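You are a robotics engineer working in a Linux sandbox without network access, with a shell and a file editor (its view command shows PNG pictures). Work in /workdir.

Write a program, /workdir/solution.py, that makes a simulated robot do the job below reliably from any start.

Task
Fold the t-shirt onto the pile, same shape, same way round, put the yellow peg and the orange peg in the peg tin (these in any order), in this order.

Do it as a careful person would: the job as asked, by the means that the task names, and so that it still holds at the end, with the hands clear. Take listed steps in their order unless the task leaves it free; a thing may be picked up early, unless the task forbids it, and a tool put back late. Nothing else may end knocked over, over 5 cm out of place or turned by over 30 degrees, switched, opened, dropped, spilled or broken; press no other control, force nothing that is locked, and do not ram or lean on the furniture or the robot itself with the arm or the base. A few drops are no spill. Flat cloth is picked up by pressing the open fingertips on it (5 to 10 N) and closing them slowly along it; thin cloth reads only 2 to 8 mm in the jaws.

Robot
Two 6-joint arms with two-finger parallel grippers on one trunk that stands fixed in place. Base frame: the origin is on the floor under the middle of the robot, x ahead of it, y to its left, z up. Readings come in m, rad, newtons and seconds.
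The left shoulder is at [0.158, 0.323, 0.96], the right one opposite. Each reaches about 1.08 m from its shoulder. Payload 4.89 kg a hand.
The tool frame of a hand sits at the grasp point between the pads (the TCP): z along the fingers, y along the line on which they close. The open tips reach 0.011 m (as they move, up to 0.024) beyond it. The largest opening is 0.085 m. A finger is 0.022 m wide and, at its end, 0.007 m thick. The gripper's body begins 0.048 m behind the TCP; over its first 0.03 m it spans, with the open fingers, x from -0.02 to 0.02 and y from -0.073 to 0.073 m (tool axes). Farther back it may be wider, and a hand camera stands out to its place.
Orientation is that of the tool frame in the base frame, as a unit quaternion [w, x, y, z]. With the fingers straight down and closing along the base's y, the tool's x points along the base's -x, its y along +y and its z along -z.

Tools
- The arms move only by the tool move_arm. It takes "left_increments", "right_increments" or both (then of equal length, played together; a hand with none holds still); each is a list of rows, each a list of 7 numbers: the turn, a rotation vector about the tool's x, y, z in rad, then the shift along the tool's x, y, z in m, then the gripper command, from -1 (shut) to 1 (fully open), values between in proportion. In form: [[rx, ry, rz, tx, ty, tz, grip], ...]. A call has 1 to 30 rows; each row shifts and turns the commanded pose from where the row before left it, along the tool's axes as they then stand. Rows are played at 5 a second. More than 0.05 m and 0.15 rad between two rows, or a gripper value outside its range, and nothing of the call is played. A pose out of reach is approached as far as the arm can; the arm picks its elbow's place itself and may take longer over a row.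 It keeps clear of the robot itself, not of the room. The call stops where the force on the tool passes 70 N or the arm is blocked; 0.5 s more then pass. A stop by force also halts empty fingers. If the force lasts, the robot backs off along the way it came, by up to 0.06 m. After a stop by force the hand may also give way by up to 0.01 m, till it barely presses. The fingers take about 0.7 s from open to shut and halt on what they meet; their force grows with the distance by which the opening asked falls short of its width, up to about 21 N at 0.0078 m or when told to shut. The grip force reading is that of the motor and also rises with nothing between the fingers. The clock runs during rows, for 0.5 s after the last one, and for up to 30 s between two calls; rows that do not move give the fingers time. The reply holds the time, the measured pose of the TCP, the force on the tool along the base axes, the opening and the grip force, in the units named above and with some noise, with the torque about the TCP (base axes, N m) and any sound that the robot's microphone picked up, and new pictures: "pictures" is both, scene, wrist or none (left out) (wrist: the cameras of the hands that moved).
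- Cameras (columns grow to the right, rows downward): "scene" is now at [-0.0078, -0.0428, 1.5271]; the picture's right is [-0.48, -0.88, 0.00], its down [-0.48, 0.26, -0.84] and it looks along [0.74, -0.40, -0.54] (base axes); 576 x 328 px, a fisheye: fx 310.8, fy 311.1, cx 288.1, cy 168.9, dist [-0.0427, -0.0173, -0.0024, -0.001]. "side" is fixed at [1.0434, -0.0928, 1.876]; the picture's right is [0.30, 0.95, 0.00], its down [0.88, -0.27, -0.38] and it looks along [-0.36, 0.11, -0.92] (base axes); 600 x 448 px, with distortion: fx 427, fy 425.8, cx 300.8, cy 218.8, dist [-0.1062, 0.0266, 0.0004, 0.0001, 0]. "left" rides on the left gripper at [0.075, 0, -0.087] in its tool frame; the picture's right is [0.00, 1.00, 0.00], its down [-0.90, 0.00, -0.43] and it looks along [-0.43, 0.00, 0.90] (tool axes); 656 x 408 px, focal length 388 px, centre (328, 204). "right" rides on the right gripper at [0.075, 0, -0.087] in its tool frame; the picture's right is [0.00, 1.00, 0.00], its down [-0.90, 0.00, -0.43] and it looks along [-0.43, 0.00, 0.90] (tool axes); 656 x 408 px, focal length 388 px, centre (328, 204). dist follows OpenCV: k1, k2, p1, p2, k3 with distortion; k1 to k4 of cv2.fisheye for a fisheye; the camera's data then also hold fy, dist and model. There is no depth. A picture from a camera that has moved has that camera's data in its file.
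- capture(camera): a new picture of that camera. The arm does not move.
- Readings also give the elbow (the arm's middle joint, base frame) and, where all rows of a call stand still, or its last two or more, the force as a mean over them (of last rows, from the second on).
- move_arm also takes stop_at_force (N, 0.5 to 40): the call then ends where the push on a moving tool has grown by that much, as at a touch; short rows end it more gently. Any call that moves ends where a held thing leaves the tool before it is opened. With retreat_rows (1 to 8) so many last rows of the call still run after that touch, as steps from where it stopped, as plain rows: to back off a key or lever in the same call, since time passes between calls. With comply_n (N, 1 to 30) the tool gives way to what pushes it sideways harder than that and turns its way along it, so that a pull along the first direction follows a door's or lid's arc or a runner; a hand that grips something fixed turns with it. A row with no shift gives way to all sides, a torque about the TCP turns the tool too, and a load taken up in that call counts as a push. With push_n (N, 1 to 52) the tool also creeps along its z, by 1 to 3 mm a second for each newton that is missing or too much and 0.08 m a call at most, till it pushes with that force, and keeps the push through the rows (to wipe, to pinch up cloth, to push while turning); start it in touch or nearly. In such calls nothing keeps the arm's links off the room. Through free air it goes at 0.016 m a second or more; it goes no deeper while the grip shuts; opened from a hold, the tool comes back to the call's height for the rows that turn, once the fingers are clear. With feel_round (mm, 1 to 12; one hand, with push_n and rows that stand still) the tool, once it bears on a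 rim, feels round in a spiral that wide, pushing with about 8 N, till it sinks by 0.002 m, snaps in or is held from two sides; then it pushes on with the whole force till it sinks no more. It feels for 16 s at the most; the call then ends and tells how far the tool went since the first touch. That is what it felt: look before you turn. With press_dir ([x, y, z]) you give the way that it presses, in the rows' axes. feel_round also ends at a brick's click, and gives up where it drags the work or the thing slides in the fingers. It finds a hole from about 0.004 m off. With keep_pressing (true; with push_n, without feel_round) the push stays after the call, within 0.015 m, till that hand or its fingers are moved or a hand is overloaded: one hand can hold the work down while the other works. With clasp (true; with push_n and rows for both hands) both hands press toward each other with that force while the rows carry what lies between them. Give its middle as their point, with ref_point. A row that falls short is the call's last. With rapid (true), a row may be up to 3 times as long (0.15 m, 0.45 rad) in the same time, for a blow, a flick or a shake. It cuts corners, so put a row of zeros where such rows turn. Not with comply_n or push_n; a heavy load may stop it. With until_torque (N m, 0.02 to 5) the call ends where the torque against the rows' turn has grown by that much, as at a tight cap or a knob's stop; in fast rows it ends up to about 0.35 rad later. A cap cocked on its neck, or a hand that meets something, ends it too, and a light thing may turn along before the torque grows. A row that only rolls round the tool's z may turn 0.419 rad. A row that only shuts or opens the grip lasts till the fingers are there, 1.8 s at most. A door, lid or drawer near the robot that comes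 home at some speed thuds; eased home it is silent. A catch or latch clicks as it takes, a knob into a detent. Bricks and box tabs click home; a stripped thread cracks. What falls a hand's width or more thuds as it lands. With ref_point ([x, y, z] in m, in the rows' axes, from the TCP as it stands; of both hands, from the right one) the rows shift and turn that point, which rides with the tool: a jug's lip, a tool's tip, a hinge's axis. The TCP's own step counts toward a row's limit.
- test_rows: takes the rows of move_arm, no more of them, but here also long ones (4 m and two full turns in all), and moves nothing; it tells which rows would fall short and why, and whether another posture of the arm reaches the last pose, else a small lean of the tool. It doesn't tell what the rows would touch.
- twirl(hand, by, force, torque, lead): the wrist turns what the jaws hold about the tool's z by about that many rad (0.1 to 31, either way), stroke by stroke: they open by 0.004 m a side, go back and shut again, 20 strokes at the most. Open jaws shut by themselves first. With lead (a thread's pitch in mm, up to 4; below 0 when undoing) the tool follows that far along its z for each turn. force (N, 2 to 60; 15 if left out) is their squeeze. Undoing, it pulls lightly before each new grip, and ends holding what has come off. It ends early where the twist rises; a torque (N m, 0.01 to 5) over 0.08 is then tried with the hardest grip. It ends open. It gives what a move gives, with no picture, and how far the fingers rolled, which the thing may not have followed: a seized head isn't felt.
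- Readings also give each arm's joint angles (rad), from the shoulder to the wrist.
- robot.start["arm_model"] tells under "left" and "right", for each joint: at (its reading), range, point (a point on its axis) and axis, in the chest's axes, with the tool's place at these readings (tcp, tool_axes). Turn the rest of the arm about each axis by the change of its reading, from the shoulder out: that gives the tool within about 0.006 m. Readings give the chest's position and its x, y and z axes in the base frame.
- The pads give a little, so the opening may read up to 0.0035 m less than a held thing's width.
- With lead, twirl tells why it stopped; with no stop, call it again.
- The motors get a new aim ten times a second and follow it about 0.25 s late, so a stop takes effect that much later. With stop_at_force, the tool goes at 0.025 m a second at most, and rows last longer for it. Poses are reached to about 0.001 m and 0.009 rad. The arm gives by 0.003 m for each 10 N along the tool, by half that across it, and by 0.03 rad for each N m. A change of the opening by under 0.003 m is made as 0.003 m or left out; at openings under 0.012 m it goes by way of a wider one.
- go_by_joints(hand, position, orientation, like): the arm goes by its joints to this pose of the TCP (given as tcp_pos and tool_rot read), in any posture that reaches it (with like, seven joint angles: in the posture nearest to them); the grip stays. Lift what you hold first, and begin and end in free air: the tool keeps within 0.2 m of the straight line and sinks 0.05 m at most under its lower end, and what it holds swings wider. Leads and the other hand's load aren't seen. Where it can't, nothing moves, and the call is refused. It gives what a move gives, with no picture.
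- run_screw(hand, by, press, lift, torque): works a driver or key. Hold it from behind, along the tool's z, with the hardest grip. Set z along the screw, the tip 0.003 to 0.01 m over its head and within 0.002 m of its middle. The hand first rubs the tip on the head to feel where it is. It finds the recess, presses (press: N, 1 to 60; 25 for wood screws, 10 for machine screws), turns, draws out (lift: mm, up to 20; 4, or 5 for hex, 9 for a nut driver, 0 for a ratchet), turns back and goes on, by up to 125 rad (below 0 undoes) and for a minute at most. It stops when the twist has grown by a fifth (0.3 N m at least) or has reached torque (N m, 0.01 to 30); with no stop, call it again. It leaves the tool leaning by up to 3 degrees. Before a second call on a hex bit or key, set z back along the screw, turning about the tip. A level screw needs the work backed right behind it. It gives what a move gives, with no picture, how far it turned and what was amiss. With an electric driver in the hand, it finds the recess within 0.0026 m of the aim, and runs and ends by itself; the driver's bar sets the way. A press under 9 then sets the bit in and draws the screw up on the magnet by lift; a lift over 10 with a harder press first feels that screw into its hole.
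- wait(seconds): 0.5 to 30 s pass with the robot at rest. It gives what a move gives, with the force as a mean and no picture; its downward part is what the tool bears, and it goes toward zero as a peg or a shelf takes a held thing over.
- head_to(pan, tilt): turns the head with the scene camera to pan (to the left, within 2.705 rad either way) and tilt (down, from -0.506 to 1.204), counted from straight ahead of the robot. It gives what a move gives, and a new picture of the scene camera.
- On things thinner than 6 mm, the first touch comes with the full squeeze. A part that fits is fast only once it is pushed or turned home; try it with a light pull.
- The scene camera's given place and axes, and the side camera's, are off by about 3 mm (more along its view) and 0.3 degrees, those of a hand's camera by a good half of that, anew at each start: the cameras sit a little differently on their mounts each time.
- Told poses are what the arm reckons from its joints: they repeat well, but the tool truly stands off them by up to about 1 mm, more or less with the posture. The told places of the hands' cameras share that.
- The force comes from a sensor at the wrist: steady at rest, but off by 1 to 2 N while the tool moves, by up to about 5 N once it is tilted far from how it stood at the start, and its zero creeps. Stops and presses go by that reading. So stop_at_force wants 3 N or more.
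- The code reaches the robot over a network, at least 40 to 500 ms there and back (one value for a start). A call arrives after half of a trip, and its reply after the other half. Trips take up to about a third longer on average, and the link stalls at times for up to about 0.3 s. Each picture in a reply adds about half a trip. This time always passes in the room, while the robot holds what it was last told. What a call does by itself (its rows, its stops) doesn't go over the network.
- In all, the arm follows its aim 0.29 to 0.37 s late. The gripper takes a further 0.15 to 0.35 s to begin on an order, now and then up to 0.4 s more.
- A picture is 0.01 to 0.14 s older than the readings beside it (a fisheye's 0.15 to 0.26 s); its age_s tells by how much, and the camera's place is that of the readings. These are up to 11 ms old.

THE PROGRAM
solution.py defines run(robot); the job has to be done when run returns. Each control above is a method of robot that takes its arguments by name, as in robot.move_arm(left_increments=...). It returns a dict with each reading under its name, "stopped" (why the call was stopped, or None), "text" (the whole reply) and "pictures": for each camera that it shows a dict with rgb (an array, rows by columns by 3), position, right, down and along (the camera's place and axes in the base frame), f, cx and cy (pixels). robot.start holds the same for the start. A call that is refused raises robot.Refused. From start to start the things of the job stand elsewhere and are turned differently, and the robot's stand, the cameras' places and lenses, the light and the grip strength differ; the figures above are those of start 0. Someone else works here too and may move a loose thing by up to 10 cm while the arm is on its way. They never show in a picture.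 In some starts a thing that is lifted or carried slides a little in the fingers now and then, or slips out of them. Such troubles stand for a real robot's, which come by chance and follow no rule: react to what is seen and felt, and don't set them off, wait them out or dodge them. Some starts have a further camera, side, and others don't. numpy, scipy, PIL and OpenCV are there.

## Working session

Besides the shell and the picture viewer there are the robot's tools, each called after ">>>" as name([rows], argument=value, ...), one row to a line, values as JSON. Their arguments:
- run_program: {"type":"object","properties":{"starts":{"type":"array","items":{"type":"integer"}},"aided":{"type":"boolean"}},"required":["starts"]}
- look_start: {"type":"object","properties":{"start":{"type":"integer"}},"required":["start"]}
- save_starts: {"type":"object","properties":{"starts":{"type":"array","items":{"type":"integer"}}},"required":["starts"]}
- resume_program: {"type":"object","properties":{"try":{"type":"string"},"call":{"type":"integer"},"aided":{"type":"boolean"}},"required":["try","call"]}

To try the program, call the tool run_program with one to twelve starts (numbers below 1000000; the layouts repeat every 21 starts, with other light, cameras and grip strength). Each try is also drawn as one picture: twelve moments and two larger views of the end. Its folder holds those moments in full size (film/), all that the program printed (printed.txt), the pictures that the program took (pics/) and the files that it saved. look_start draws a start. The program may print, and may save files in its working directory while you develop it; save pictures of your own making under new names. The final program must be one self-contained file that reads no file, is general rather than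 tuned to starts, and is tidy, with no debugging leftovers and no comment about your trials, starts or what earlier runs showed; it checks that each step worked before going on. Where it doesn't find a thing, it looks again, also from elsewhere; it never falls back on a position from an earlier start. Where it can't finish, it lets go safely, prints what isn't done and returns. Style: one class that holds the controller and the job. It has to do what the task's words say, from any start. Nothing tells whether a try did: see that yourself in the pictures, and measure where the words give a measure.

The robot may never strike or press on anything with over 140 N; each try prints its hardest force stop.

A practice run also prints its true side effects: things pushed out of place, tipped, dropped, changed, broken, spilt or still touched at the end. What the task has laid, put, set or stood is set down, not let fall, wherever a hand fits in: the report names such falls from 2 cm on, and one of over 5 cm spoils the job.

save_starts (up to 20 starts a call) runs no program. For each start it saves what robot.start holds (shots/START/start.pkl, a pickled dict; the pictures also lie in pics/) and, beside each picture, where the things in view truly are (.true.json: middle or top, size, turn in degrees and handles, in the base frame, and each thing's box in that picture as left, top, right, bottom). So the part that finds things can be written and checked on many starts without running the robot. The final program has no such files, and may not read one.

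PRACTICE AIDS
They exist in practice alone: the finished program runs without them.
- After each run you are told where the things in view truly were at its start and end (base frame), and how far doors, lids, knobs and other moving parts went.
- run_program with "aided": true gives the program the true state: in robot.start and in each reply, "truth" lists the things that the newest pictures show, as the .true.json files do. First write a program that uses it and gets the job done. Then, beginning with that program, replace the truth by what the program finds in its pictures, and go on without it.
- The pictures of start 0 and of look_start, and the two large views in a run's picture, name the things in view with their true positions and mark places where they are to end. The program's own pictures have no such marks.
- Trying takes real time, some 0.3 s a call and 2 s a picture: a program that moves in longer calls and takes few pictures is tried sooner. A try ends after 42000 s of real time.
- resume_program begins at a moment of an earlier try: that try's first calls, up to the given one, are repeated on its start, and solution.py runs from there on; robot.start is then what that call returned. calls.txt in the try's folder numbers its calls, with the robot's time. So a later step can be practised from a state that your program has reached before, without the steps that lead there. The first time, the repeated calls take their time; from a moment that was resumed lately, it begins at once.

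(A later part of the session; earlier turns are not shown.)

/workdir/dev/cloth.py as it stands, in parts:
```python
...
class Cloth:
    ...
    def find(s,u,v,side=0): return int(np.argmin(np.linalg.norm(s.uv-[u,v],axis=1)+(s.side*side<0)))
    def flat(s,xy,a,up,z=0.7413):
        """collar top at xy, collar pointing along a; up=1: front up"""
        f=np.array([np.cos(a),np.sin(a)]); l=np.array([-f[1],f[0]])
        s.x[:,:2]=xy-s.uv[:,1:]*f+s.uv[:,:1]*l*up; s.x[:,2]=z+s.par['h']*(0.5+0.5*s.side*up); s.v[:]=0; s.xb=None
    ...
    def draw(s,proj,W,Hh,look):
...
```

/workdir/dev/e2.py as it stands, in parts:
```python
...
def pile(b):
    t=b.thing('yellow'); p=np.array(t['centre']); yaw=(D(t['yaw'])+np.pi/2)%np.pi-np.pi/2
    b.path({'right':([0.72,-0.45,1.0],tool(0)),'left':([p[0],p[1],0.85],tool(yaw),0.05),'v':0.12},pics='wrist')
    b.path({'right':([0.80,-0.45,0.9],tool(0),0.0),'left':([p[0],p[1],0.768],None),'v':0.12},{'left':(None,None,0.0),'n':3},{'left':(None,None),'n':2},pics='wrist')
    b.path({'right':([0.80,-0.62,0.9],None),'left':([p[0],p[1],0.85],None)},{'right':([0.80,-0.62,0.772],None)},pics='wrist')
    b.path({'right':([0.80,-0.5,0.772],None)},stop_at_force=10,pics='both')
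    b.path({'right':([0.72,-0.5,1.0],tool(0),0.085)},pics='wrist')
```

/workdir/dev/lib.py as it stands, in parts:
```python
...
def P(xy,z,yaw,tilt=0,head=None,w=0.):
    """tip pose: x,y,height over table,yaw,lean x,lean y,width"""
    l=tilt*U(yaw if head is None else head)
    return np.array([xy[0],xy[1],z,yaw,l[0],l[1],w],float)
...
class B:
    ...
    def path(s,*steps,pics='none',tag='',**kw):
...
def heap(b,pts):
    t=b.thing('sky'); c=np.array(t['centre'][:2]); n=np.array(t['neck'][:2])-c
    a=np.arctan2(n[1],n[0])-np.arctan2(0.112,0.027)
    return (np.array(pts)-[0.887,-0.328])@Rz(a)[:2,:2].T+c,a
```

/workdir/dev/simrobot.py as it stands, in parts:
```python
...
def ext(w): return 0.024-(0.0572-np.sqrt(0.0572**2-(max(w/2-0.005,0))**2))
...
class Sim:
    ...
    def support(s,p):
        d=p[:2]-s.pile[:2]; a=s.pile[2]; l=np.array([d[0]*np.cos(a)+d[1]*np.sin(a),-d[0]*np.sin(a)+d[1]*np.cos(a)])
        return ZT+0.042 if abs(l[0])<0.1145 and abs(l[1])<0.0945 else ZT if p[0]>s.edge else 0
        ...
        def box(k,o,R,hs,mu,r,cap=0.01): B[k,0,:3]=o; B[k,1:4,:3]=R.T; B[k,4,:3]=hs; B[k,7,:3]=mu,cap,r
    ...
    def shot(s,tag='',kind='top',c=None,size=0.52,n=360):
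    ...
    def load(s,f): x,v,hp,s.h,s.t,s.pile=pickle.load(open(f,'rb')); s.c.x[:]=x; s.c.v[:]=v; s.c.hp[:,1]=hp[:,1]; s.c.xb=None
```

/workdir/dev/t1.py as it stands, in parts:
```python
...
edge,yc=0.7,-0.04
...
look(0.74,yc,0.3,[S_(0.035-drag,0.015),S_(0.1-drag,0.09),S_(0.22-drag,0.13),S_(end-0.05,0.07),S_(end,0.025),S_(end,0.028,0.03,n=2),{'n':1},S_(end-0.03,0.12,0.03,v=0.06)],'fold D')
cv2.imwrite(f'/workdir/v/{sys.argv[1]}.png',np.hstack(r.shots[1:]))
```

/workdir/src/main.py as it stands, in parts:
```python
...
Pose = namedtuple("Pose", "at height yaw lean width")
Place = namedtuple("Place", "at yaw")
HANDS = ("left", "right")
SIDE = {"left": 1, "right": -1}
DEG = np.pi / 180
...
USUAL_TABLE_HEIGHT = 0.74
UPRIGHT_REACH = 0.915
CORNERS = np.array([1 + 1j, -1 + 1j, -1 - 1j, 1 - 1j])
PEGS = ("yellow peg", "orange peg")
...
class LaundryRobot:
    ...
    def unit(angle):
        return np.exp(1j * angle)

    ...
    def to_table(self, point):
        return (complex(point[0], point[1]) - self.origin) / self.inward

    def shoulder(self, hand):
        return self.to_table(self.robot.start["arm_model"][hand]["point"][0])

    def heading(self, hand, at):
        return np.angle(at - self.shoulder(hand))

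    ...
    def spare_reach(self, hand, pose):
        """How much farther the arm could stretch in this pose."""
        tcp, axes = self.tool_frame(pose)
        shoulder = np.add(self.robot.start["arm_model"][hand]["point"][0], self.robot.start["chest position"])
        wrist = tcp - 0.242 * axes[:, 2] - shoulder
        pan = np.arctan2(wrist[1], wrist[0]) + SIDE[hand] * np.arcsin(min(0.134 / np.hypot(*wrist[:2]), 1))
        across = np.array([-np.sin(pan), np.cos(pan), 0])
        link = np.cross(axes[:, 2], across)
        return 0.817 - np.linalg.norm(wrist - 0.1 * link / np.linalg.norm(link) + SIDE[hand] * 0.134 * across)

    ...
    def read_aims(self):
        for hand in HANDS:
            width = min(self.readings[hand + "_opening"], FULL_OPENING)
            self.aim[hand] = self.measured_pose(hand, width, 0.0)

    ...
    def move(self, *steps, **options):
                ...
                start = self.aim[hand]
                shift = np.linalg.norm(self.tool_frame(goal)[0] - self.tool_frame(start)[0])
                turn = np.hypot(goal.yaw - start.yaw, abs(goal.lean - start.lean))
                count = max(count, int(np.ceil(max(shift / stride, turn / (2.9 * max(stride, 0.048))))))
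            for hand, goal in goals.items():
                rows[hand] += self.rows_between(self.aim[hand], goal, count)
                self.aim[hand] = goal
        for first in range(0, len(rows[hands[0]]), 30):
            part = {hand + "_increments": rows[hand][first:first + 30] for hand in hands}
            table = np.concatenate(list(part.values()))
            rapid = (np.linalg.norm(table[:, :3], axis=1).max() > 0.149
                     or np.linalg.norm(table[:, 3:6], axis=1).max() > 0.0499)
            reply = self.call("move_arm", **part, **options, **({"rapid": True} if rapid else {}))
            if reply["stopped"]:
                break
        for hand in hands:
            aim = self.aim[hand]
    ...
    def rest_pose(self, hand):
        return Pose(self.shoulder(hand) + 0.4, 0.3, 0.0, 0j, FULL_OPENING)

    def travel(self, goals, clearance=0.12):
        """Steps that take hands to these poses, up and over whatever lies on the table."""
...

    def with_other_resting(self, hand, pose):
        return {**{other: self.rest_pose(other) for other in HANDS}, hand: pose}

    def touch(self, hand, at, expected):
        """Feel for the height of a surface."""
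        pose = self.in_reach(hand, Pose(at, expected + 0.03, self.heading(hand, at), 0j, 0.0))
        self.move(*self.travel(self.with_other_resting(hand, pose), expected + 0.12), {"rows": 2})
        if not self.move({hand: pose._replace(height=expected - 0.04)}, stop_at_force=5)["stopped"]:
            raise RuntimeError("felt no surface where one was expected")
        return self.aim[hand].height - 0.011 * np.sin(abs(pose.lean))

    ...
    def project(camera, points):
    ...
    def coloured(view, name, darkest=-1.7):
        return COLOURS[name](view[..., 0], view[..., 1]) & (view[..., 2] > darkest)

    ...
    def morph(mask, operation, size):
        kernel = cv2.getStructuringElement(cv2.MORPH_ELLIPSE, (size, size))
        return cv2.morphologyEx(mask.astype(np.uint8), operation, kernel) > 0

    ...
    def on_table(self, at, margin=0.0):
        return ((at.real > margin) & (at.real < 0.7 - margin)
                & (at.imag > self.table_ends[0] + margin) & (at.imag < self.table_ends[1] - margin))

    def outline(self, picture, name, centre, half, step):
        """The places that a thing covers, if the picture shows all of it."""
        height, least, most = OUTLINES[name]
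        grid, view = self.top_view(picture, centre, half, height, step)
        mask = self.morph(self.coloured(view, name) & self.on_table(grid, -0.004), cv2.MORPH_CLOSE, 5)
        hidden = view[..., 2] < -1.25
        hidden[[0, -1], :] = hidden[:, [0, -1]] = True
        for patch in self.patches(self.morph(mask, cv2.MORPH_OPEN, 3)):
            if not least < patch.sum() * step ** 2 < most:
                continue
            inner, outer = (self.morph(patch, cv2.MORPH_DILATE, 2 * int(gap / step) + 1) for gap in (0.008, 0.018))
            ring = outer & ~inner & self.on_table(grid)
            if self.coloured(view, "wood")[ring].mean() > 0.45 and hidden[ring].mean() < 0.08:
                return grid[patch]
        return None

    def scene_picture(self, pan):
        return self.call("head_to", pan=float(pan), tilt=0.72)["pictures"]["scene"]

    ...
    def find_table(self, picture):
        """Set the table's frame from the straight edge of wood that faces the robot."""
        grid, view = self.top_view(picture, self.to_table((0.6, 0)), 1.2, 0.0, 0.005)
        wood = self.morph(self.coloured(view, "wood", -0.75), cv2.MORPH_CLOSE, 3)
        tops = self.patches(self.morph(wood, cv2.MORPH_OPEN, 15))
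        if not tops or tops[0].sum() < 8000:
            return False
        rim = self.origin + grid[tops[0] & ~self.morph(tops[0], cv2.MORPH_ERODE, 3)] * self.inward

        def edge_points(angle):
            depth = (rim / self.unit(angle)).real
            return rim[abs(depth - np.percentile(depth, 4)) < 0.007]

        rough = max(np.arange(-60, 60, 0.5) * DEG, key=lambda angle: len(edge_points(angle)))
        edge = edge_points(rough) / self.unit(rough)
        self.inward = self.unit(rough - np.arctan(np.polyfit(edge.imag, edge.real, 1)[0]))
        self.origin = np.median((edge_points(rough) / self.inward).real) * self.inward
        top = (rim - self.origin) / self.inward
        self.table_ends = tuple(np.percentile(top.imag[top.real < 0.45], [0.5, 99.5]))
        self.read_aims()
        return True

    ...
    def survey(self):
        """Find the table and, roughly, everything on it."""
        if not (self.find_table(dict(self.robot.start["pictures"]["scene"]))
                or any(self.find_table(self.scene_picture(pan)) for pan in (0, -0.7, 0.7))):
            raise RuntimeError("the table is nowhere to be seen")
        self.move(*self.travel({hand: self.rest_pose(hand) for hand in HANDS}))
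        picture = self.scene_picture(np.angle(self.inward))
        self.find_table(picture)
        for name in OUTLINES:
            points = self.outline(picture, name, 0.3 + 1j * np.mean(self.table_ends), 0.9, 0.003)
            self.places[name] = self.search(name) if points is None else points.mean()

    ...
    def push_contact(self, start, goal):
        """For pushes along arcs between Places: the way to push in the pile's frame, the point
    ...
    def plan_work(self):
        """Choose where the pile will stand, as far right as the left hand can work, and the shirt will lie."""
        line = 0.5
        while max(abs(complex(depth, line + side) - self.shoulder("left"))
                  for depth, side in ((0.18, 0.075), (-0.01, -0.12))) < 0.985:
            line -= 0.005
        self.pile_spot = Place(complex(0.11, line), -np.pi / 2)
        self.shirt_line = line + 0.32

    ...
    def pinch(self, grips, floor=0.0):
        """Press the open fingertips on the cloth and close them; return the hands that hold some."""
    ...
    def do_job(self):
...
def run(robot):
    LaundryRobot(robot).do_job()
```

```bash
        hem = np.array([points.real[abs(points.imag - line) < 0.002].max(initial=0) for line in lateral])
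        pairs = np.triu_indices(len(lateral), 5)
        slope = np.median(np.subtract.outer(hem, hem)[pairs] / np.subtract.outer(lateral, lateral)[pairs])
        down = self.unit(-np.arctan(slope))
        hem_middle = complex(np.median(hem - slope * (lateral - lateral.mean())), lateral.mean())
        middle = hem_middle - 0.19 * down
        local = (points - middle) / down
        ends = {}
        for hand, side in SIDE.items():
            half = min((side * local.imag)[abs(local.real - ahead) < 0.003].max(initial=0) + 0.15 * ahead
                       for ahead in np.arange(0, 0.061, 0.01))
            ends[hand] = middle + 1j * side * (half - 0.022) * down
        return ends

    def halve_onto_pile(self):
        """Lift the shirt by its waist and lay it on the pile, the hem half under the chest."""
        ends = self.waist()
        span = ends["left"] - ends["right"]
        grips = {hand: Pose(at, 0.0, np.angle(-span), 0j, 0.035) for hand, at in ends.items()}
        grips = {hand: pose._replace(yaw=self.wrap(pose.yaw, -np.pi / 2)) for hand, pose in grips.items()}
        self.pinch(grips)
        collar = self.unit(self.pile.yaw)

        def hold(middle, line, height, lean=0j):
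            return {hand: self.in_reach(hand, Pose(middle + side * (abs(span) / 2 + 0.001) * self.unit(line), height,
                                                   self.wrap(line - np.pi, -np.pi / 4), lean, 0.0))
                    for hand, side in SIDE.items()}

        def over_pile(ahead, height, lean):
            return hold(self.pile.at + ahead * collar, self.pile.yaw - np.pi / 2, self.pile_height + height,
                        lean * DEG * collar)

        middle = (ends["left"] + ends["right"]) / 2
        first, last = np.angle(span), self.wrap(self.pile.yaw - np.pi / 2, np.pi)
        self.move(hold(middle, first, 0.12), *(
            hold(middle + (self.pile.at - middle) * max(part - 0.25, 0), first + (last - first) * (part - 0.25), 0.31)
            for part in (0.25, 0.5, 0.75, 1.0)), over_pile(0.1, 0.265, 0), {"rows": 2})
        self.move(over_pile(0.12, 0.215, 5), over_pile(0.0, 0.1, 20), over_pile(-0.095, 0.02, 30))
        self.let_go({hand: -0.04 * collar for hand in HANDS})

    def tuck(self, side, inset=0.068):
        """Lift one side of the halved shirt by its fold line and lay it down with its flap underneath."""
        collar = self.unit(self.pile.yaw)
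        outward = 1j * side * collar
        spots = {"right": (0.065, 0.15), "left": (-0.075, 0.11)}

        def hands(inward, part, height, width=0.0):
            return {hand: Pose(self.pile.at + ahead * collar + (inset - inward * lift / 0.15) * outward,
                               self.pile_height + part * lift + height,
                               self.pile.yaw + (np.pi if hand == "right" else 0),
                               SIDE[hand] * (28 if hand == "left" else 8) * DEG * collar, width)
                    for hand, (ahead, lift) in spots.items()}

        def reached(*arguments):
            return {hand: self.in_reach(hand, pose) for hand, pose in hands(*arguments).items()}

        self.pinch(hands(0, 0, 0, 0.035), self.pile_height)
        self.move(reached(0.03, 0.5, 0), reached(0.085, 1, 0), {"rows": 2},
                  reached(0.075, 0.7, 0), reached(0.035, 0.25, 0.005), reached(0.005, 0, 0.02))
        self.let_go({hand: 0.03 * outward for hand in HANDS})

    def packet_place(self):
        at = self.pile.at
        picture = self.look_at("right", at, 0.33)
        grid, view = self.top_view(picture, at, 0.25, self.pile_height + 0.005, 0.0015)
        cover = self.coloured(view, "shirt") | self.coloured(view, "pile") & self.on_table(grid, 0.02)
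        return self.rectangle(grid[self.patches(self.morph(cover, cv2.MORPH_OPEN, 7))[0]])[0]

    def fold_shirt(self):
        self.spread_shirt()
        self.see_pile(False)
        self.slide_pile(self.pile_spot, False, self.shirt_line - 0.18)
        self.halve_onto_pile()
        self.packet_place()
        for side in (1, -1):
            self.tuck(side)
            at, yaw = self.packet_place()
        self.packet_offset = Place((at - self.pile.at) / self.unit(self.pile.yaw),
                                   self.wrap(yaw - self.pile.yaw, 0, np.pi / 2))
        self.slide_pile(self.pile_home, True, self.shirt_line)

    # ------------------------------------------------------------------ the job

    def do_job(self):
        self.survey()
        self.plan_work()
        self.measure_pile()
        self.make_room()
        self.fold_shirt()
        self.slide_tin(self.tin_home)
        self.put_pegs_in_tin()
        self.move(*self.travel({hand: self.rest_pose(hand) for hand in HANDS}))


def run(robot):
    LaundryRobot(robot).do_job()
E
cat > dev/vtest.py <<'E'
import sys,json,glob,pickle,time; sys.path[:0]=['/workdir/src','/workdir/dev']
from main import *
EDGE={**dict.fromkeys((1,2,10,12,14,18,19,20),.6),**dict.fromkeys((7,8,11,16),.65),**dict.fromkeys((0,3,4,5,6,15,17),.7),13:.75,9:.6}
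class R: pass
for s in range(40):
    R.start=d=pickle.load(open(f'/workdir/shots/{s}/start.pkl','rb')); L=LaundryRobot(R); pic=d['pictures']['scene']; t0=time.time()
    ok=L.find_table(pic); o=f'{s:2d} {ok} edge {abs(L.origin)-EDGE[s%21]:+.3f} ang {np.angle(L.inward)/DEG:5.1f} ends {L.table_ends[0]:.2f} {L.table_ends[1]:.2f} |'
    T={}
    for f in glob.glob(f'/workdir/shots/{s}/pics/*.true.json'):
        for t in json.load(open(f))['things']: T[t['name']]=t
    for n,k in (('shirt','sky'),('pile','red'),('tin','tin'),('yellow peg','yellow'),('orange peg','orange')):
        p=L.outline(pic,n,0.3+1j*np.mean(L.table_ends),0.9,0.003); t=[v for q,v in T.items() if k in q]
        o+=f' {n[:3]} '+('  ---' if p is None else f"{abs(p.mean()-L.to_table(t[0].get('centre',t[0].get('top'))))*1000:5.0f}" if t else '    ?')
    L.plan_work(); print(o,f'| spot {L.pile_spot.at.imag:.2f} {time.time()-t0:.2f}s')
E
python dev/vtest.py
```

```text
 0 True edge -0.020 ang  -0.0 ends -0.95 0.46 | shi   --- pil   --- tin     7 yel     7 ora     7 | spot -0.23 0.21s
 1 True edge -0.020 ang   0.0 ends -0.90 0.51 | shi     8 pil     ? tin    13 yel     6 ora     5 | spot -0.31 0.16s
 2 True edge -0.013 ang   0.3 ends -0.97 0.46 | shi     9 pil   --- tin     6 yel     5 ora     8 | spot -0.31 0.16s
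 3 True edge -0.008 ang   1.4 ends -0.23 0.64 | shi   --- pil   --- tin     7 yel     4 ora     4 | spot -0.23 0.16s
 4 True edge -0.019 ang  -0.1 ends -0.74 0.60 | shi    13 pil     ? tin    11 yel     9 ora  1071 | spot -0.23 0.16s
 5 True edge -0.015 ang   0.0 ends -0.82 0.61 | shi   --- pil     ? tin     5 yel    11 ora    12 | spot -0.23 0.16s
 6 True edge -0.015 ang  -0.1 ends -0.85 0.56 | shi   --- pil     ? tin     6 yel     7 ora     8 | spot -0.23 0.15s
 7 True edge -0.011 ang   0.1 ends -0.91 0.51 | shi   --- pil     ? tin     6 yel    20 ora    11 | spot -0.27 0.15s
 8 True edge -0.014 ang  -0.2 ends -0.89 0.51 | shi   --- pil    20 tin     5 yel     8 ora     7 | spot -0.27 0.15s
 9 True edge -0.020 ang -44.6 ends -0.14 0.76 | shi    11 pil   --- tin    14 yel    10 ora     6 | spot 0.50 0.16s
10 True edge -0.020 ang  -0.5 ends -0.74 0.67 | shi     6 pil     ? tin    11 yel     1 ora     3 | spot -0.31 0.16s
11 True edge -0.015 ang   0.1 ends -0.82 0.61 | shi    23 pil     ? tin     5 yel     9 ora     7 | spot -0.27 0.17s
12 True edge -0.010 ang   0.0 ends -0.77 0.65 | shi    20 pil   --- tin     9 yel     5 ora     4 | spot -0.30 0.16s
13 True edge -0.020 ang   0.1 ends -0.81 0.62 | shi   --- pil     ? tin    11 yel    13 ora    12 | spot -0.16 0.16s
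14 True edge -0.012 ang  -0.3 ends -0.76 0.66 | shi    22 pil     ? tin     6 yel     6 ora  1106 | spot -0.30 0.16s
15 True edge -0.020 ang  -0.1 ends -0.95 0.48 | shi   --- pil   --- tin    11 yel    12 ora    19 | spot -0.23 0.16s
16 True edge -0.021 ang   0.1 ends -0.93 0.46 | shi    14 pil    15 tin    14 yel    10 ora    12 | spot -0.28 0.16s
17 True edge -0.015 ang   0.2 ends -0.75 0.66 | shi   --- pil   --- tin    10 yel    11 ora     8 | spot -0.23 0.17s
18 True edge -0.020 ang   0.1 ends -0.85 0.56 | shi    11 pil     ? tin    13 yel     6 ora    11 | spot -0.31 0.15s
19 True edge -0.011 ang   0.1 ends -0.91 0.52 | shi   --- pil     ? tin     8 yel    13 ora     9 | spot -0.30 0.16s
20 True edge -0.013 ang  -0.3 ends -0.92 0.51 | shi    23 pil     ? tin     4 yel     8 ora     7 | spot -0.30 0.17s
21 True edge -0.015 ang  -0.4 ends -0.95 0.47 | shi   --- pil   --- tin     5 yel    10 ora     8 | spot -0.22 0.17s
22 True edge -0.024 ang  -0.1 ends -0.89 0.51 | shi     6 pil     ? tin    16 yel    10 ora    11 | spot -0.31 0.16s
23 True edge -0.016 ang  -0.2 ends -0.96 0.46 | shi     9 pil    18 tin    10 yel     2 ora     5 | spot -0.30 0.15s
24 True edge -0.019 ang  -0.5 ends -0.75 0.66 | shi   --- pil     ? tin     9 yel     5 ora     3 | spot -0.23 0.15s
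25 True edge -0.015 ang   0.6 ends -0.77 0.65 | shi   --- pil     ? tin     9 yel     5 ora  1089 | spot -0.23 0.16s
26 True edge -0.020 ang  -0.3 ends -0.81 0.61 | shi   --- pil     ? tin    12 yel     6 ora     6 | spot -0.23 0.16s
27 True edge -0.000 ang  -0.1 ends -0.86 0.57 | shi   --- pil     ? tin    12 yel    20 ora    23 | spot -0.20 0.15s
28 True edge -0.010 ang  -0.0 ends -0.91 0.52 | shi   --- pil     7 tin     5 yel    23 ora    12 | spot -0.27 0.15s
29 True edge -0.639 ang -17.9 ends 0.44 1.30 | shi   --- pil   --- tin   --- yel   --- ora   --- | spot -0.45 0.15s
30 True edge -0.020 ang -44.6 ends -0.10 0.75 | shi     5 pil   --- tin    15 yel     9 ora     8 | spot 0.50 0.15s
31 True edge -0.018 ang  -0.2 ends -0.75 0.66 | shi   --- pil     ? tin    10 yel     4 ora     3 | spot -0.31 0.16s
32 True edge -0.015 ang  -0.3 ends -0.80 0.61 | shi    22 pil     ? tin     3 yel     9 ora     6 | spot -0.27 0.16s
33 True edge -0.011 ang   0.1 ends -0.75 0.66 | shi    19 pil     ? tin     7 yel     6 ora  1003 | spot -0.30 0.15s
34 True edge -0.025 ang  -0.1 ends -0.81 0.61 | shi   --- pil   --- tin    13 yel     4 ora     5 | spot -0.16 0.15s
35 True edge -0.020 ang  -0.1 ends -0.75 0.66 | shi   --- pil     ? tin    14 yel     3 ora     5 | spot -0.31 0.15s
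36 True edge -0.020 ang  -0.0 ends -0.96 0.46 | shi   --- pil   --- tin    14 yel     1 ora     3 | spot -0.23 0.16s
37 True edge -0.012 ang  -0.5 ends -0.86 0.47 | shi   --- pil   --- tin     3 yel    13 ora    10 | spot -0.27 0.15s
38 True edge -0.024 ang  -0.1 ends -0.75 0.58 | shi   --- pil     ? tin    14 yel     7 ora   967 | spot -0.24 0.16s
39 True edge -0.016 ang  -0.3 ends -0.85 0.56 | shi    14 pil     ? tin     6 yel     5 ora     9 | spot -0.30 0.16s
```

```bash
cd /workdir; cat dev/t1.py | head -20; python - <<'E'
import re
s=open('src/main.py').read()
def rep(a,b,n=1):
    global s
    assert s.count(a)>=1,a
    s=s.replace(a,b)
rep('''        mask = self.morph(self.coloured(view, name) & self.on_table(grid, -0.004), cv2.MORPH_CLOSE, 5)
''','''        mask = self.coloured(view, name) & self.on_table(grid, 0.025 if name in PEGS else 0.0)
        mask = self.morph(mask, cv2.MORPH_CLOSE, 5)
''')
rep('''        self.inward = self.unit(rough - np.arctan(np.polyfit(edge.imag, edge.real, 1)[0]))
        self.origin = np.median((edge_points(rough) / self.inward).real) * self.inward
''','''        if len(edge) < 80 or not 0.3 < edge.real.mean() < 1.0:
            return False
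        self.inward = self.unit(rough - np.arctan(np.polyfit(edge.imag, edge.real, 1)[0]))
        self.origin = (np.median((edge_points(rough) / self.inward).real) + FRONT_FACE) * self.inward
''')
rep('UPRIGHT_REACH = 0.915\n','FRONT_FACE = 0.016  # seen from the head, the table\'s front face adds this much to its top\nUPRIGHT_REACH = 0.915\n')
rep('''        if not (self.find_table(dict(self.robot.start["pictures"]["scene"]))
                or any(self.find_table(self.scene_picture(pan)) for pan in (0, -0.7, 0.7))):
            raise RuntimeError("the table is nowhere to be seen")
        self.move(*self.travel({hand: self.rest_pose(hand) for hand in HANDS}))
        picture = self.scene_picture(np.angle(self.inward))
        self.find_table(picture)
''','''        self.rest()
        if not any(self.find_table(self.scene_picture(pan)) for pan in (0, -0.7, 0.7)):
            raise RuntimeError("the table is nowhere to be seen")
        self.rest()
        picture = self.scene_picture(np.angle(self.inward))
        self.find_table(picture)
''')
rep('''        self.move(*self.travel({hand: self.rest_pose(hand) for hand in HANDS}))
''','''        self.rest()
''')
rep('''    def with_other_resting(''','''    def rest(self):
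        self.move(*self.travel({hand: self.rest_pose(hand) for hand in HANDS}))

    def with_other_resting(''')
rep('''        line = 0.5
        while max(abs(complex(depth, line + side) - self.shoulder("left"))
                  for depth, side in ((0.18, 0.075), (-0.01, -0.12))) < 0.985:
            line -= 0.005
''','''        lines = np.arange(*self.table_ends, 0.005)
        stretch = np.maximum(*(abs(corner + 1j * lines - self.shoulder("left"))
                               for corner in (0.18 + 0.075j, -0.01 - 0.12j)))
        line = min(lines[stretch < max(0.985, stretch.min() + 0.02)].min(), self.table_ends[1] - 0.56)
''')
rep('''        self.pinch(grips)

        def hang(depth''','''        self.pinch(grips)
        self.lay_out()

    def lay_out(self):
        def hang(depth''')
open('src/main.py','w').write(s)
E
python dev/vtest.py | awk '$3!="edge" || /1[0-9][0-9][0-9] / || / 9[0-9][0-9] / || $1==9 || $1==29|| $1==13'
cat > dev/world.py <<'E'
import sys,json,glob,pickle; sys.path[:0]=['/workdir/src','/workdir/dev']
from simrobot import *; from sheet import sheet
import main as M
EDGE={**dict.fromkeys((1,2,10,12,14,18,19,20),.6),**dict.fromkeys((7,8,11,16),.65),**dict.fromkeys((0,3,4,5,6,15,17),.7),13:.75}
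PILEY={0:-.62,1:-.56,2:-.59,3:-.43,4:-.47,5:-.48,6:-.55,7:-.55,8:-.56,10:-.46,11:-.48,12:-.46,13:-.48,14:-.42,15:-.58,16:-.6,17:-.4,18:-.5,19:-.6,20:-.61}
u=lambda a:np.exp(1j*a); CO=np.array([1+1j,-1+1j,-1-1j,1-1j]); box=lambda c,a,l,w:c+(CO.real*l+1j*CO.imag*w)/2*u(a)
WOOD=np.array([150,120,80.]); col=lambda a,b,l=0:WOOD*np.exp(np.array([a,0,b])+l)
class World(Sim):
    def __init__(s,n,pa=0,cloth=True,**k):
        s.d=pickle.load(open(f'/workdir/shots/{n}/start.pkl','rb')); e=EDGE[n]; super().__init__(edge=e,pile=(e+0.22,PILEY[n],np.radians(pa)),**k)
        T={}
        for f in glob.glob(f'/workdir/shots/{n}/pics/*.true.json'):
            for t in json.load(open(f))['things']: T[t['name']]=t
        g=lambda k:[complex(*T[k].get('centre',T[k].get('top'))[:2]),np.radians(T[k].get('yaw',0))]
        s.o={'tin':g('peg tin'),'yellow':g('yellow peg'),'orange':g('orange peg')}; s.heap=g('sky blue t-shirt')[0]; s.ends=(s.heap.imag-0.61,s.heap.imag+0.79); s.held={}; s.cloth=False; s.pan=0; s.pics=[]; s.tc=0; s.c.flat((3,3),0,1)
    @property
    def start(s): return {**s.d,**s.rep()}
    def tick(s):
        if s.cloth:
            near=min(np.linalg.norm(s.c.x[:,:3]-H.p,axis=1).min() for H in s.h.values())<0.07 or np.abs(s.c.v).max()>0.01; s.tc+=0.02*near
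            super().tick()
        else:
            s.t+=0.02
            for H in s.h.values(): H.p=H.p+(H.cp-H.p)*0.2; H.p1=H.p.copy(); H.R=H.R1=H.cR; H.w+=np.clip(H.cw-H.w,-.003,.003)
        for h,H in s.h.items():
            R=H.R.as_matrix(); tip=H.p+ext(H.w)*R[:,2]; z=tip[2]-ZT; c=complex(*tip[:2]); y=complex(*R[:2,1]); ya=np.angle(y)
            if h in s.held:
                k,dp,da=s.held[h]; s.o[k]=[c+dp*u(ya),ya+da]
                if H.cw>0.02: del s.held[h]
            elif H.cw<0.005 and 0.01<H.w<0.018 and z<0.03:
                for k,(p,a) in s.o.items():
                    l=(c-p)/u(a)
                    if (abs(max(abs(l.real)-.07,abs(l.imag)-.045))<.012) if k=='tin' else abs(l.real)<.03 and abs(l.imag)<.018: s.held[h]=(k,(p-c)/u(ya),a-ya if k=='tin' else np.pi/2)
            if z<0.02 and H.w>0.05:
                for _ in range(30):
                    pc=complex(*s.pile[:2]); moved=0
                    for g in(1,-1):
                        f=c+g*y*(H.w/2+0.0035); l=(f-pc)/u(s.pile[2]); dx,dy=0.1255-abs(l.real),0.1055-abs(l.imag)
                        if min(dx,dy)>1e-4:
                            n=-np.sign(l.real) if dx<dy else -1j*np.sign(l.imag); d=min(dx,dy)*n
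                            key=(h,g); an=getattr(s,'an',{}); s.an=an; an.setdefault(key,l); tg=((l-an[key])/n).imag; tg=np.clip(tg,-0.5*abs(d),0.5*abs(d)); d=(d+1j*n*tg)*0.3
                            m=(np.conj(l)*d).imag/0.1**2; q=d*u(s.pile[2]); s.pile[0]+=q.real; s.pile[1]+=q.imag; s.pile[2]+=m; moved=1
                            if s.cloth and s.c.x[:,2].min()>ZT+0.02:
                                x=s.c.x[:,0]+1j*s.c.x[:,1]; x=(x-pc)*u(m)+pc+q; s.c.x[:,0]=x.real; s.c.x[:,1]=x.imag
                            pc=complex(*s.pile[:2])
                    if not moved: break
                s.an={(h,g):(c+g*y*(H.w/2+0.0035)-pc)/u(s.pile[2]) for g in(1,-1)}
    def rep(s):
        r=super().rep()
        for h in s.held: r[h+'_opening']=0.0156
        return r
    def move_arm(s,**k):
        for h in HANDS:
            for r in k.get(h+'_increments',[]):
                f=3 if k.get('rapid') else 1; assert np.linalg.norm(r[:3])<=0.15*f and np.linalg.norm(r[3:6])<=0.05*f,r
        r=super().move_arm(**k)
        if k.get('stop_at_force'):
            for h in HANDS:
                H=s.h[h]; tip=H.p+ext(H.w)*H.R.as_matrix()[:,2]; d=s.support(tip)-tip[2]
                if h+'_increments' in k and d>0:
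                    for p in(H.p,H.p1,H.cp): p[2]+=d
                    r=s.rep(); r['stopped']='force'
        return r
    def head_to(s,pan,tilt): s.pan,s.tilt=pan,tilt; s.t+=1; return s.capture('scene')
    def capture(s,camera):
        if camera=='scene':
            c=dict(s.d['pictures']['scene']); p,t=s.pan,s.tilt; c['along']=np.array([np.cos(p)*np.cos(t),np.sin(p)*np.cos(t),-np.sin(t)]); c['right']=np.array([np.sin(p),-np.cos(p),0]); c['down']=np.cross(c['along'],c['right']); W,Hh=576,328
        else:
            H=s.h[camera]; R=H.R.as_matrix(); c=dict(position=H.p+R@[0.075,0,-0.087],right=R[:,1],down=R@[-0.903,0,-0.43],along=R@[-0.43,0,0.903],f=388,cx=328,cy=204); W,Hh=656,408
        from cam import ray
        d=ray(c,np.dstack(np.meshgrid(np.arange(W),np.arange(Hh)))).reshape(Hh,W,3); P=c['position']+d*((ZT-c['position'][2])/np.minimum(d[...,2:],-1e-3))
        on=(P[...,0]>s.edge-(0.016 if camera=='scene' else 0))&(P[...,0]<s.edge+0.75)&(P[...,1]>s.ends[0])&(P[...,1]<s.ends[1]); im=np.where(on[...,None],WOOD,col(0.4,0.15,-0.8)).astype(np.uint8)
        pj=lambda p:np.stack(M.LaundryRobot.project(c,p),-1)
        def prism(q,z0,z1,cl):
            p=np.array([[v.real,v.imag,ZT+z] for v in q for z in(z0,z1)])
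            if ((p-c['position'])@c['along']).min()>0.03: cv2.fillConvexPoly(im,cv2.convexHull((pj(p)*16).astype(np.int32)),cl.tolist(),cv2.LINE_AA,4)
        pc=complex(*s.pile[:2]); prism(box(pc,s.pile[2],.229,.189),0,.021,col(-.22,.38)); prism(box(pc,s.pile[2],.229,.189),.021,.042,col(.45,.28,-.5)); prism(box(pc+.108*u(s.pile[2]),s.pile[2],.015,.08),.042,.042,WOOD)
        prism(box(*s.o['tin'],.14,.09),.02,.04,col(-.62,0,-.2)); prism(box(*s.o['yellow'],.074,.017),0,.016,col(0,-.6)); prism(box(*s.o['orange'],.074,.017),0,.016,col(.35,-.35,-.3))
        if s.heap is not None: prism(s.heap+np.array([0.14j,-0.09+0.05j,-0.07-0.08j,0.08-0.11j,0.08+0.06j]),0,0.01,col(-.55,.57))
        if s.cloth:
            ci,m,z,ids=s.c.draw(lambda x:np.c_[pj(x),(x-c['position'])@c['along']],W,Hh,c['along']); sh=ci.max(2,keepdims=True)/235.*0.5+0.55
            sun=(ci[...,2]>1.5*ci[...,0].astype(float))&(ci[...,1]>1.5*ci[...,0].astype(float)); im=np.where(m[...,None],np.where(sun[...,None],col(0,-.5),col(-.55,.57))*sh,im).clip(0,255).astype(np.uint8)
        c['rgb']=im; c.pop('tints',None); r=s.rep(); r['pictures']={camera:c}; s.pics.append(im[...,::-1]); return r
E
cat > dev/w1.py <<'E'
import sys; sys.path.insert(0,'/workdir/dev')
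from world import *; from main import *
kw=eval('dict('+sys.argv[2]+')'); MAT={k:kw.pop(k) for k in list(kw) if k in('ell','mu','mut','h','drag','fric','quad','seam','ks','kc','L')}; O=kw.get
r=World(O('n',3),O('pa',0),**MAT)
class T(LaundryRobot):
    def move(s,*steps,**o):
        for st in steps:
            for h in HANDS:
                if h in st:
                    p=st[h]; sp=s.spare_reach(h,p); q=p.yaw-s.heading(h,p.at)
                    if sp<0.004 or abs(q)>2.95 or abs(p.lean)>55*DEG: print(f'  ? {sys._getframe(1).f_code.co_name} {h} at {p.at:.2f} z{p.height:.2f} spare {sp:.3f} q6 {q/DEG:.0f} lean {abs(p.lean)/DEG:.0f}')
        return super().move(*steps,**o)
    def push_pile(s,goal,loaded):
        d=s.push_contact(Place(*map(np.array,s.pile)),Place(*map(np.array,goal))); a=s.pile; super().push_pile(goal,loaded)
        print(f'[{r.t:.0f}] push {a.at:.3f} {a.yaw/DEG:.0f} -> {goal.at:.3f} {goal.yaw/DEG:.0f} diff {d[2]:.2f} dir {np.angle(d[0])/DEG:.0f} got {s.to_table(r.pile):.3f} {r.pile[2]/DEG:.0f}')
    def spread_shirt(s):
        print(f'[{r.t:.0f}] spread'); r.heap=None
        if O('dry'): s.rest(); return
        r.cloth=True; e=r.edge; r.edge=0; y=s.shirt_line; r.c.flat((e-0.05,y),np.pi,1); r.run(0.2)
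        pt=lambda u,v:s.to_table(r.c.x[r.c.find(u,v)]); a,b=pt(O('ua',-0.075),O('va',0.03)),pt(O('ub',0.19),O('vb',0.1))
        s.pinch({'left':Pose(a,0,-70*DEG,0j,0.04),'right':Pose(b,0,70*DEG,0j,0.04)}); mv=s.move
        def m2(*st,**o): mv(*st[:3]); r.edge=e; return mv(*st[3:])
        s.move=lambda *st,**o:(delattr(s,'move'),m2(*st))[1]; s.lay_out(); r.shot('A',size=0.55)
    def halve_onto_pile(s):
        print(f'[{r.t:.0f}] halve')
        if O('dry'): s.waist=lambda:{h:0.09+1j*(s.shirt_line+0.12*g)+0.03*g for h,g in SIDE.items()}
        super().halve_onto_pile(); r.shot('M',size=0.5)
    def tuck(s,*a,**k): print(f'[{r.t:.0f}] tuck'); super().tuck(*a,**k); r.run(0.5); r.shot('K',size=0.4)
    def move_peg(s,n,p,g,**k): x=super().move_peg(n,p,g,**k); print(f'[{r.t:.0f}] peg {n} {p.at:.2f} -> {g.at:.2f}',x); return x
    def slide_tin(s,g): super().slide_tin(g); print(f'[{r.t:.0f}] tin {g.at:.2f}')
L=T(r); home=list(r.pile)
try: L.do_job()
finally:
    print('end',round(r.t),'cloth',round(r.tc),np.round(np.array(r.pile)-home,3),{k:f"{(v[0]-r.o['tin'][0])/u(r.o['tin'][1]):.3f}" for k,v in r.o.items()})
    if r.shots and not O('dry'): r.shot('end',size=0.4); cv2.imwrite(f'/workdir/v/{sys.argv[1]}.png',np.hstack(r.shots))
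E
for a in "n=3,pa=0" "n=14,pa=24" "n=0,pa=-10" "n=13,pa=10"; do echo == $a; python dev/w1.py x "dry=1,$a" 2>&1 | tail -40; done
```

```text
import sys; sys.path.insert(0,'/workdir/dev')
from simrobot import *; from sheet import sheet
exec(open('/workdir/dev/lib.py').read())
kw=eval('dict('+(sys.argv[2] if len(sys.argv)>2 else '')+')')
edge,yc=0.7,-0.04
r=Sim(edge=0.55,pile=(0.93,-0.41,0),**kw); print(r.c.n,len(r.c.T),len(r.c.H)); r.c.flat((0.56,yc),np.pi,1); r.run(0.3)
b=B(r); b.state=lambda t='':b.log(t,r.c.nc,[(H.mode,len(getattr(H,'k',[]))) for H in r.h.values()])
two=lambda f,**k:{h:f(h,SG[h]) for h in HANDS}|k
def look(x,y,z,pre=(),tag='look'):
    b.path(*pre,{'left':P((edge-0.02,yc+0.36),0.22,0,w=0.085),'right':reachable('right',P((x,y),z,0,w=0.085)),'v':0.13},tag=tag); r.shot(tag)
    return np.array(b.thing('sky')['own_corners'])[:,:2],np.array(b.thing('sky')['neck'][:2])
c,neck=look(edge+0.08,yc,0.4)
H={'left':c[1],'right':c[0]}; e=ang(H['left']-H['right'])-np.pi/2; G={}
for h in HANDS:
    out=e+SG[h]*D(45); G[h]=(leaned(h,P(H[h]-0.025*U(out),0,e+SG[h]*D(135),w=0.045)),-0.018*U(out))
half=0.135
hold=lambda x,z,yaw=100,t=35,hd=60,**k:two(lambda h,g:reachable(h,P((x,yc+g*half),z,g*D(yaw),D(t),-g*D(hd)),margin=0.008),**k)
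b.path(*b.pinch(G),two(lambda h,g:reachable(h,mod(G[h][0],z=0.12,w=0,dxy=G[h][1]-[0.03,0])),v=0.06),hold(0.8,0.49,t=55,hd=35,v=0.08),{'n':2}); r.shot('hang','front'); r.edge=edge
b.path(hold(edge-0.08,0.49,t=55,hd=35,v=0.1),hold(1.0,0.45,t=55,hd=35,v=0.14),hold(0.92,0.27,t=55,hd=35,v=0.12),hold(edge+0.1,0.1,60,30,80,v=0.07),hold(edge+0.04,0.02,45,25,90)); r.shot('lay')
fin=lambda u,z,yaw,w=0,**k:two(lambda h,g:P((edge+0.04,yc+g*u),z,g*D(yaw),D(30),-g*D(90),w),**k)
 9 True edge -0.004 ang -44.6 ends -0.14 0.76 | shi    11 pil   --- tin    14 yel    10 ora     6 | spot 0.06 0.15s
13 True edge -0.004 ang   0.1 ends -0.81 0.62 | shi   --- pil     ? tin    11 yel    13 ora    12 | spot -0.12 0.16s
29 False edge -0.650 ang   0.0 ends -1.50 1.50 | shi   --- pil   --- tin   --- yel   --- ora   --- | spot -0.44 0.18s
== n=3,pa=0
[18] peg yellow peg 0.16+0.45j -> 0.20+0.48j False
[26] peg yellow peg 0.16+0.45j -> 0.20+0.48j False
[34] peg yellow peg 0.16+0.45j -> 0.20+0.48j False
[41] peg orange peg 0.20+0.27j -> 0.25+0.40j False
[48] peg orange peg 0.20+0.27j -> 0.25+0.40j False
[55] peg orange peg 0.20+0.27j -> 0.25+0.40j False
end 86 cloth 0 [0. 0. 0.] {'tin': '-0.000-0.000j', 'yellow': '-0.173+0.030j', 'orange': '-0.003+0.114j'}
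Traceback (most recent call last):
  File "/workdir/dev/w1.py", line 32, in <module>
    try: L.do_job()
         ~~~~~~~~^^
  File "/workdir/src/main.py", line 764, in do_job
    self.make_room()
    ~~~~~~~~~~~~~~^^
  File "/workdir/src/main.py", line 488, in make_room
    self.slide_tin(Place(parking, np.pi / 2 if deep else 0.0))
    ~~~~~~~~~~~~~~^^^^^^^^^^^^^^^^^^^^^^^^^^^^^^^^^^^^^^^^^^^^
  File "/workdir/dev/w1.py", line 30, in slide_tin
    def slide_tin(s,g): super().slide_tin(g); print(f'[{r.t:.0f}] tin {g.at:.2f}')
                        ~~~~~~~~~~~~~~~~~^^^
  File "/workdir/src/main.py", line 453, in slide_tin
    raise RuntimeError("the tin would not go where it should")
RuntimeError: the tin would not go where it should
== n=14,pa=24
end 12 cloth 0 [0. 0. 0.] {'tin': '0.000+0.000j', 'yellow': '0.038+0.281j', 'orange': '0.146+0.119j'}
Traceback (most recent call last):
  File "/workdir/dev/w1.py", line 32, in <module>
    try: L.do_job()
         ~~~~~~~~^^
  File "/workdir/src/main.py", line 763, in do_job
    self.measure_pile()
    ~~~~~~~~~~~~~~~~~^^
  File "/workdir/src/main.py", line 514, in measure_pile
    points = self.inspect("pile")
  File "/workdir/src/main.py", line 384, in inspect
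    raise RuntimeError(f"found no clear view of the {name}")
RuntimeError: found no clear view of the pile
== n=0,pa=-10
[18] peg yellow peg 0.31+0.03j -> 0.28+0.39j False
[25] peg yellow peg 0.31+0.03j -> 0.28+0.39j False
[32] peg yellow peg 0.31+0.03j -> 0.28+0.39j False
[39] peg orange peg 0.23+0.26j -> 0.23+0.39j False
[46] peg orange peg 0.23+0.26j -> 0.23+0.39j False
[54] peg orange peg 0.23+0.26j -> 0.23+0.39j False
end 81 cloth 0 [0. 0. 0.] {'tin': '-0.000-0.000j', 'yellow': '-0.050+0.182j', 'orange': '-0.245+0.041j'}
Traceback (most recent call last):
  File "/workdir/dev/w1.py", line 32, in <module>
    try: L.do_job()
         ~~~~~~~~^^
  File "/workdir/src/main.py", line 764, in do_job
    self.make_room()
    ~~~~~~~~~~~~~~^^
  File "/workdir/src/main.py", line 488, in make_room
    self.slide_tin(Place(parking, np.pi / 2 if deep else 0.0))
    ~~~~~~~~~~~~~~^^^^^^^^^^^^^^^^^^^^^^^^^^^^^^^^^^^^^^^^^^^^
  File "/workdir/dev/w1.py", line 30, in slide_tin
    def slide_tin(s,g): super().slide_tin(g); print(f'[{r.t:.0f}] tin {g.at:.2f}')
                        ~~~~~~~~~~~~~~~~~^^^
  File "/workdir/src/main.py", line 453, in slide_tin
    raise RuntimeError("the tin would not go where it should")
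RuntimeError: the tin would not go where it should
== n=13,pa=10
[18] peg yellow peg 0.18+0.49j -> 0.06+0.58j False
[25] peg yellow peg 0.18+0.49j -> 0.06+0.58j False
[32] peg yellow peg 0.18+0.49j -> 0.06+0.58j False
[39] peg orange peg 0.12+0.34j -> 0.06+0.58j False
[47] peg orange peg 0.12+0.34j -> 0.06+0.58j False
[55] peg orange peg 0.12+0.34j -> 0.06+0.58j False
end 87 cloth 0 [0. 0. 0.] {'tin': '-0.000-0.000j', 'yellow': '-0.288-0.096j', 'orange': '-0.136-0.094j'}
Traceback (most recent call last):
  File "/workdir/dev/w1.py", line 32, in <module>
    try: L.do_job()
         ~~~~~~~~^^
  File "/workdir/src/main.py", line 764, in do_job
    self.make_room()
    ~~~~~~~~~~~~~~^^
  File "/workdir/src/main.py", line 488, in make_room
    self.slide_tin(Place(parking, np.pi / 2 if deep else 0.0))
    ~~~~~~~~~~~~~~^^^^^^^^^^^^^^^^^^^^^^^^^^^^^^^^^^^^^^^^^^^^
  File "/workdir/dev/w1.py", line 30, in slide_tin
    def slide_tin(s,g): super().slide_tin(g); print(f'[{r.t:.0f}] tin {g.at:.2f}')
                        ~~~~~~~~~~~~~~~~~^^^
  File "/workdir/src/main.py", line 453, in slide_tin
    raise RuntimeError("the tin would not go where it should")
RuntimeError: the tin would not go where it should
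```

```bash
cd /workdir; ls; ls dev src runs; wc -l src/main.py dev/*.py; nproc
```

```text
dev
pics
runs
shots
solution.py
src
start0
v
dev:
cam.py
cloth.py
e1.py
e2.py
e3.py
e4.py
e5.py
fake.py
grid.py
h.py
jit.py
lib.py
many.sh
sheet.py
simrobot.py
t1.py
t2.py
t3.py
t4.py
top.py
vtest.py
w1.py
world.py

runs:
003_start0
004_start10
004_start12
004_start14
005_start10
006_start10
006_start12
006_start14
006_start24
006_start3
006_start31
007_start14

src:
main.py
   772 src/main.py
    27 dev/cam.py
   308 dev/cloth.py
    15 dev/e1.py
    33 dev/e2.py
    19 dev/e3.py
   104 dev/e4.py
    15 dev/e5.py
    26 dev/fake.py
    14 dev/grid.py
    27 dev/h.py
   152 dev/jit.py
   113 dev/lib.py
    15 dev/sheet.py
   119 dev/simrobot.py
    36 dev/t1.py
    53 dev/t2.py
    22 dev/t3.py
    22 dev/t4.py
    14 dev/top.py
    14 dev/vtest.py
    35 dev/w1.py
    83 dev/world.py
  2038 total
2
```

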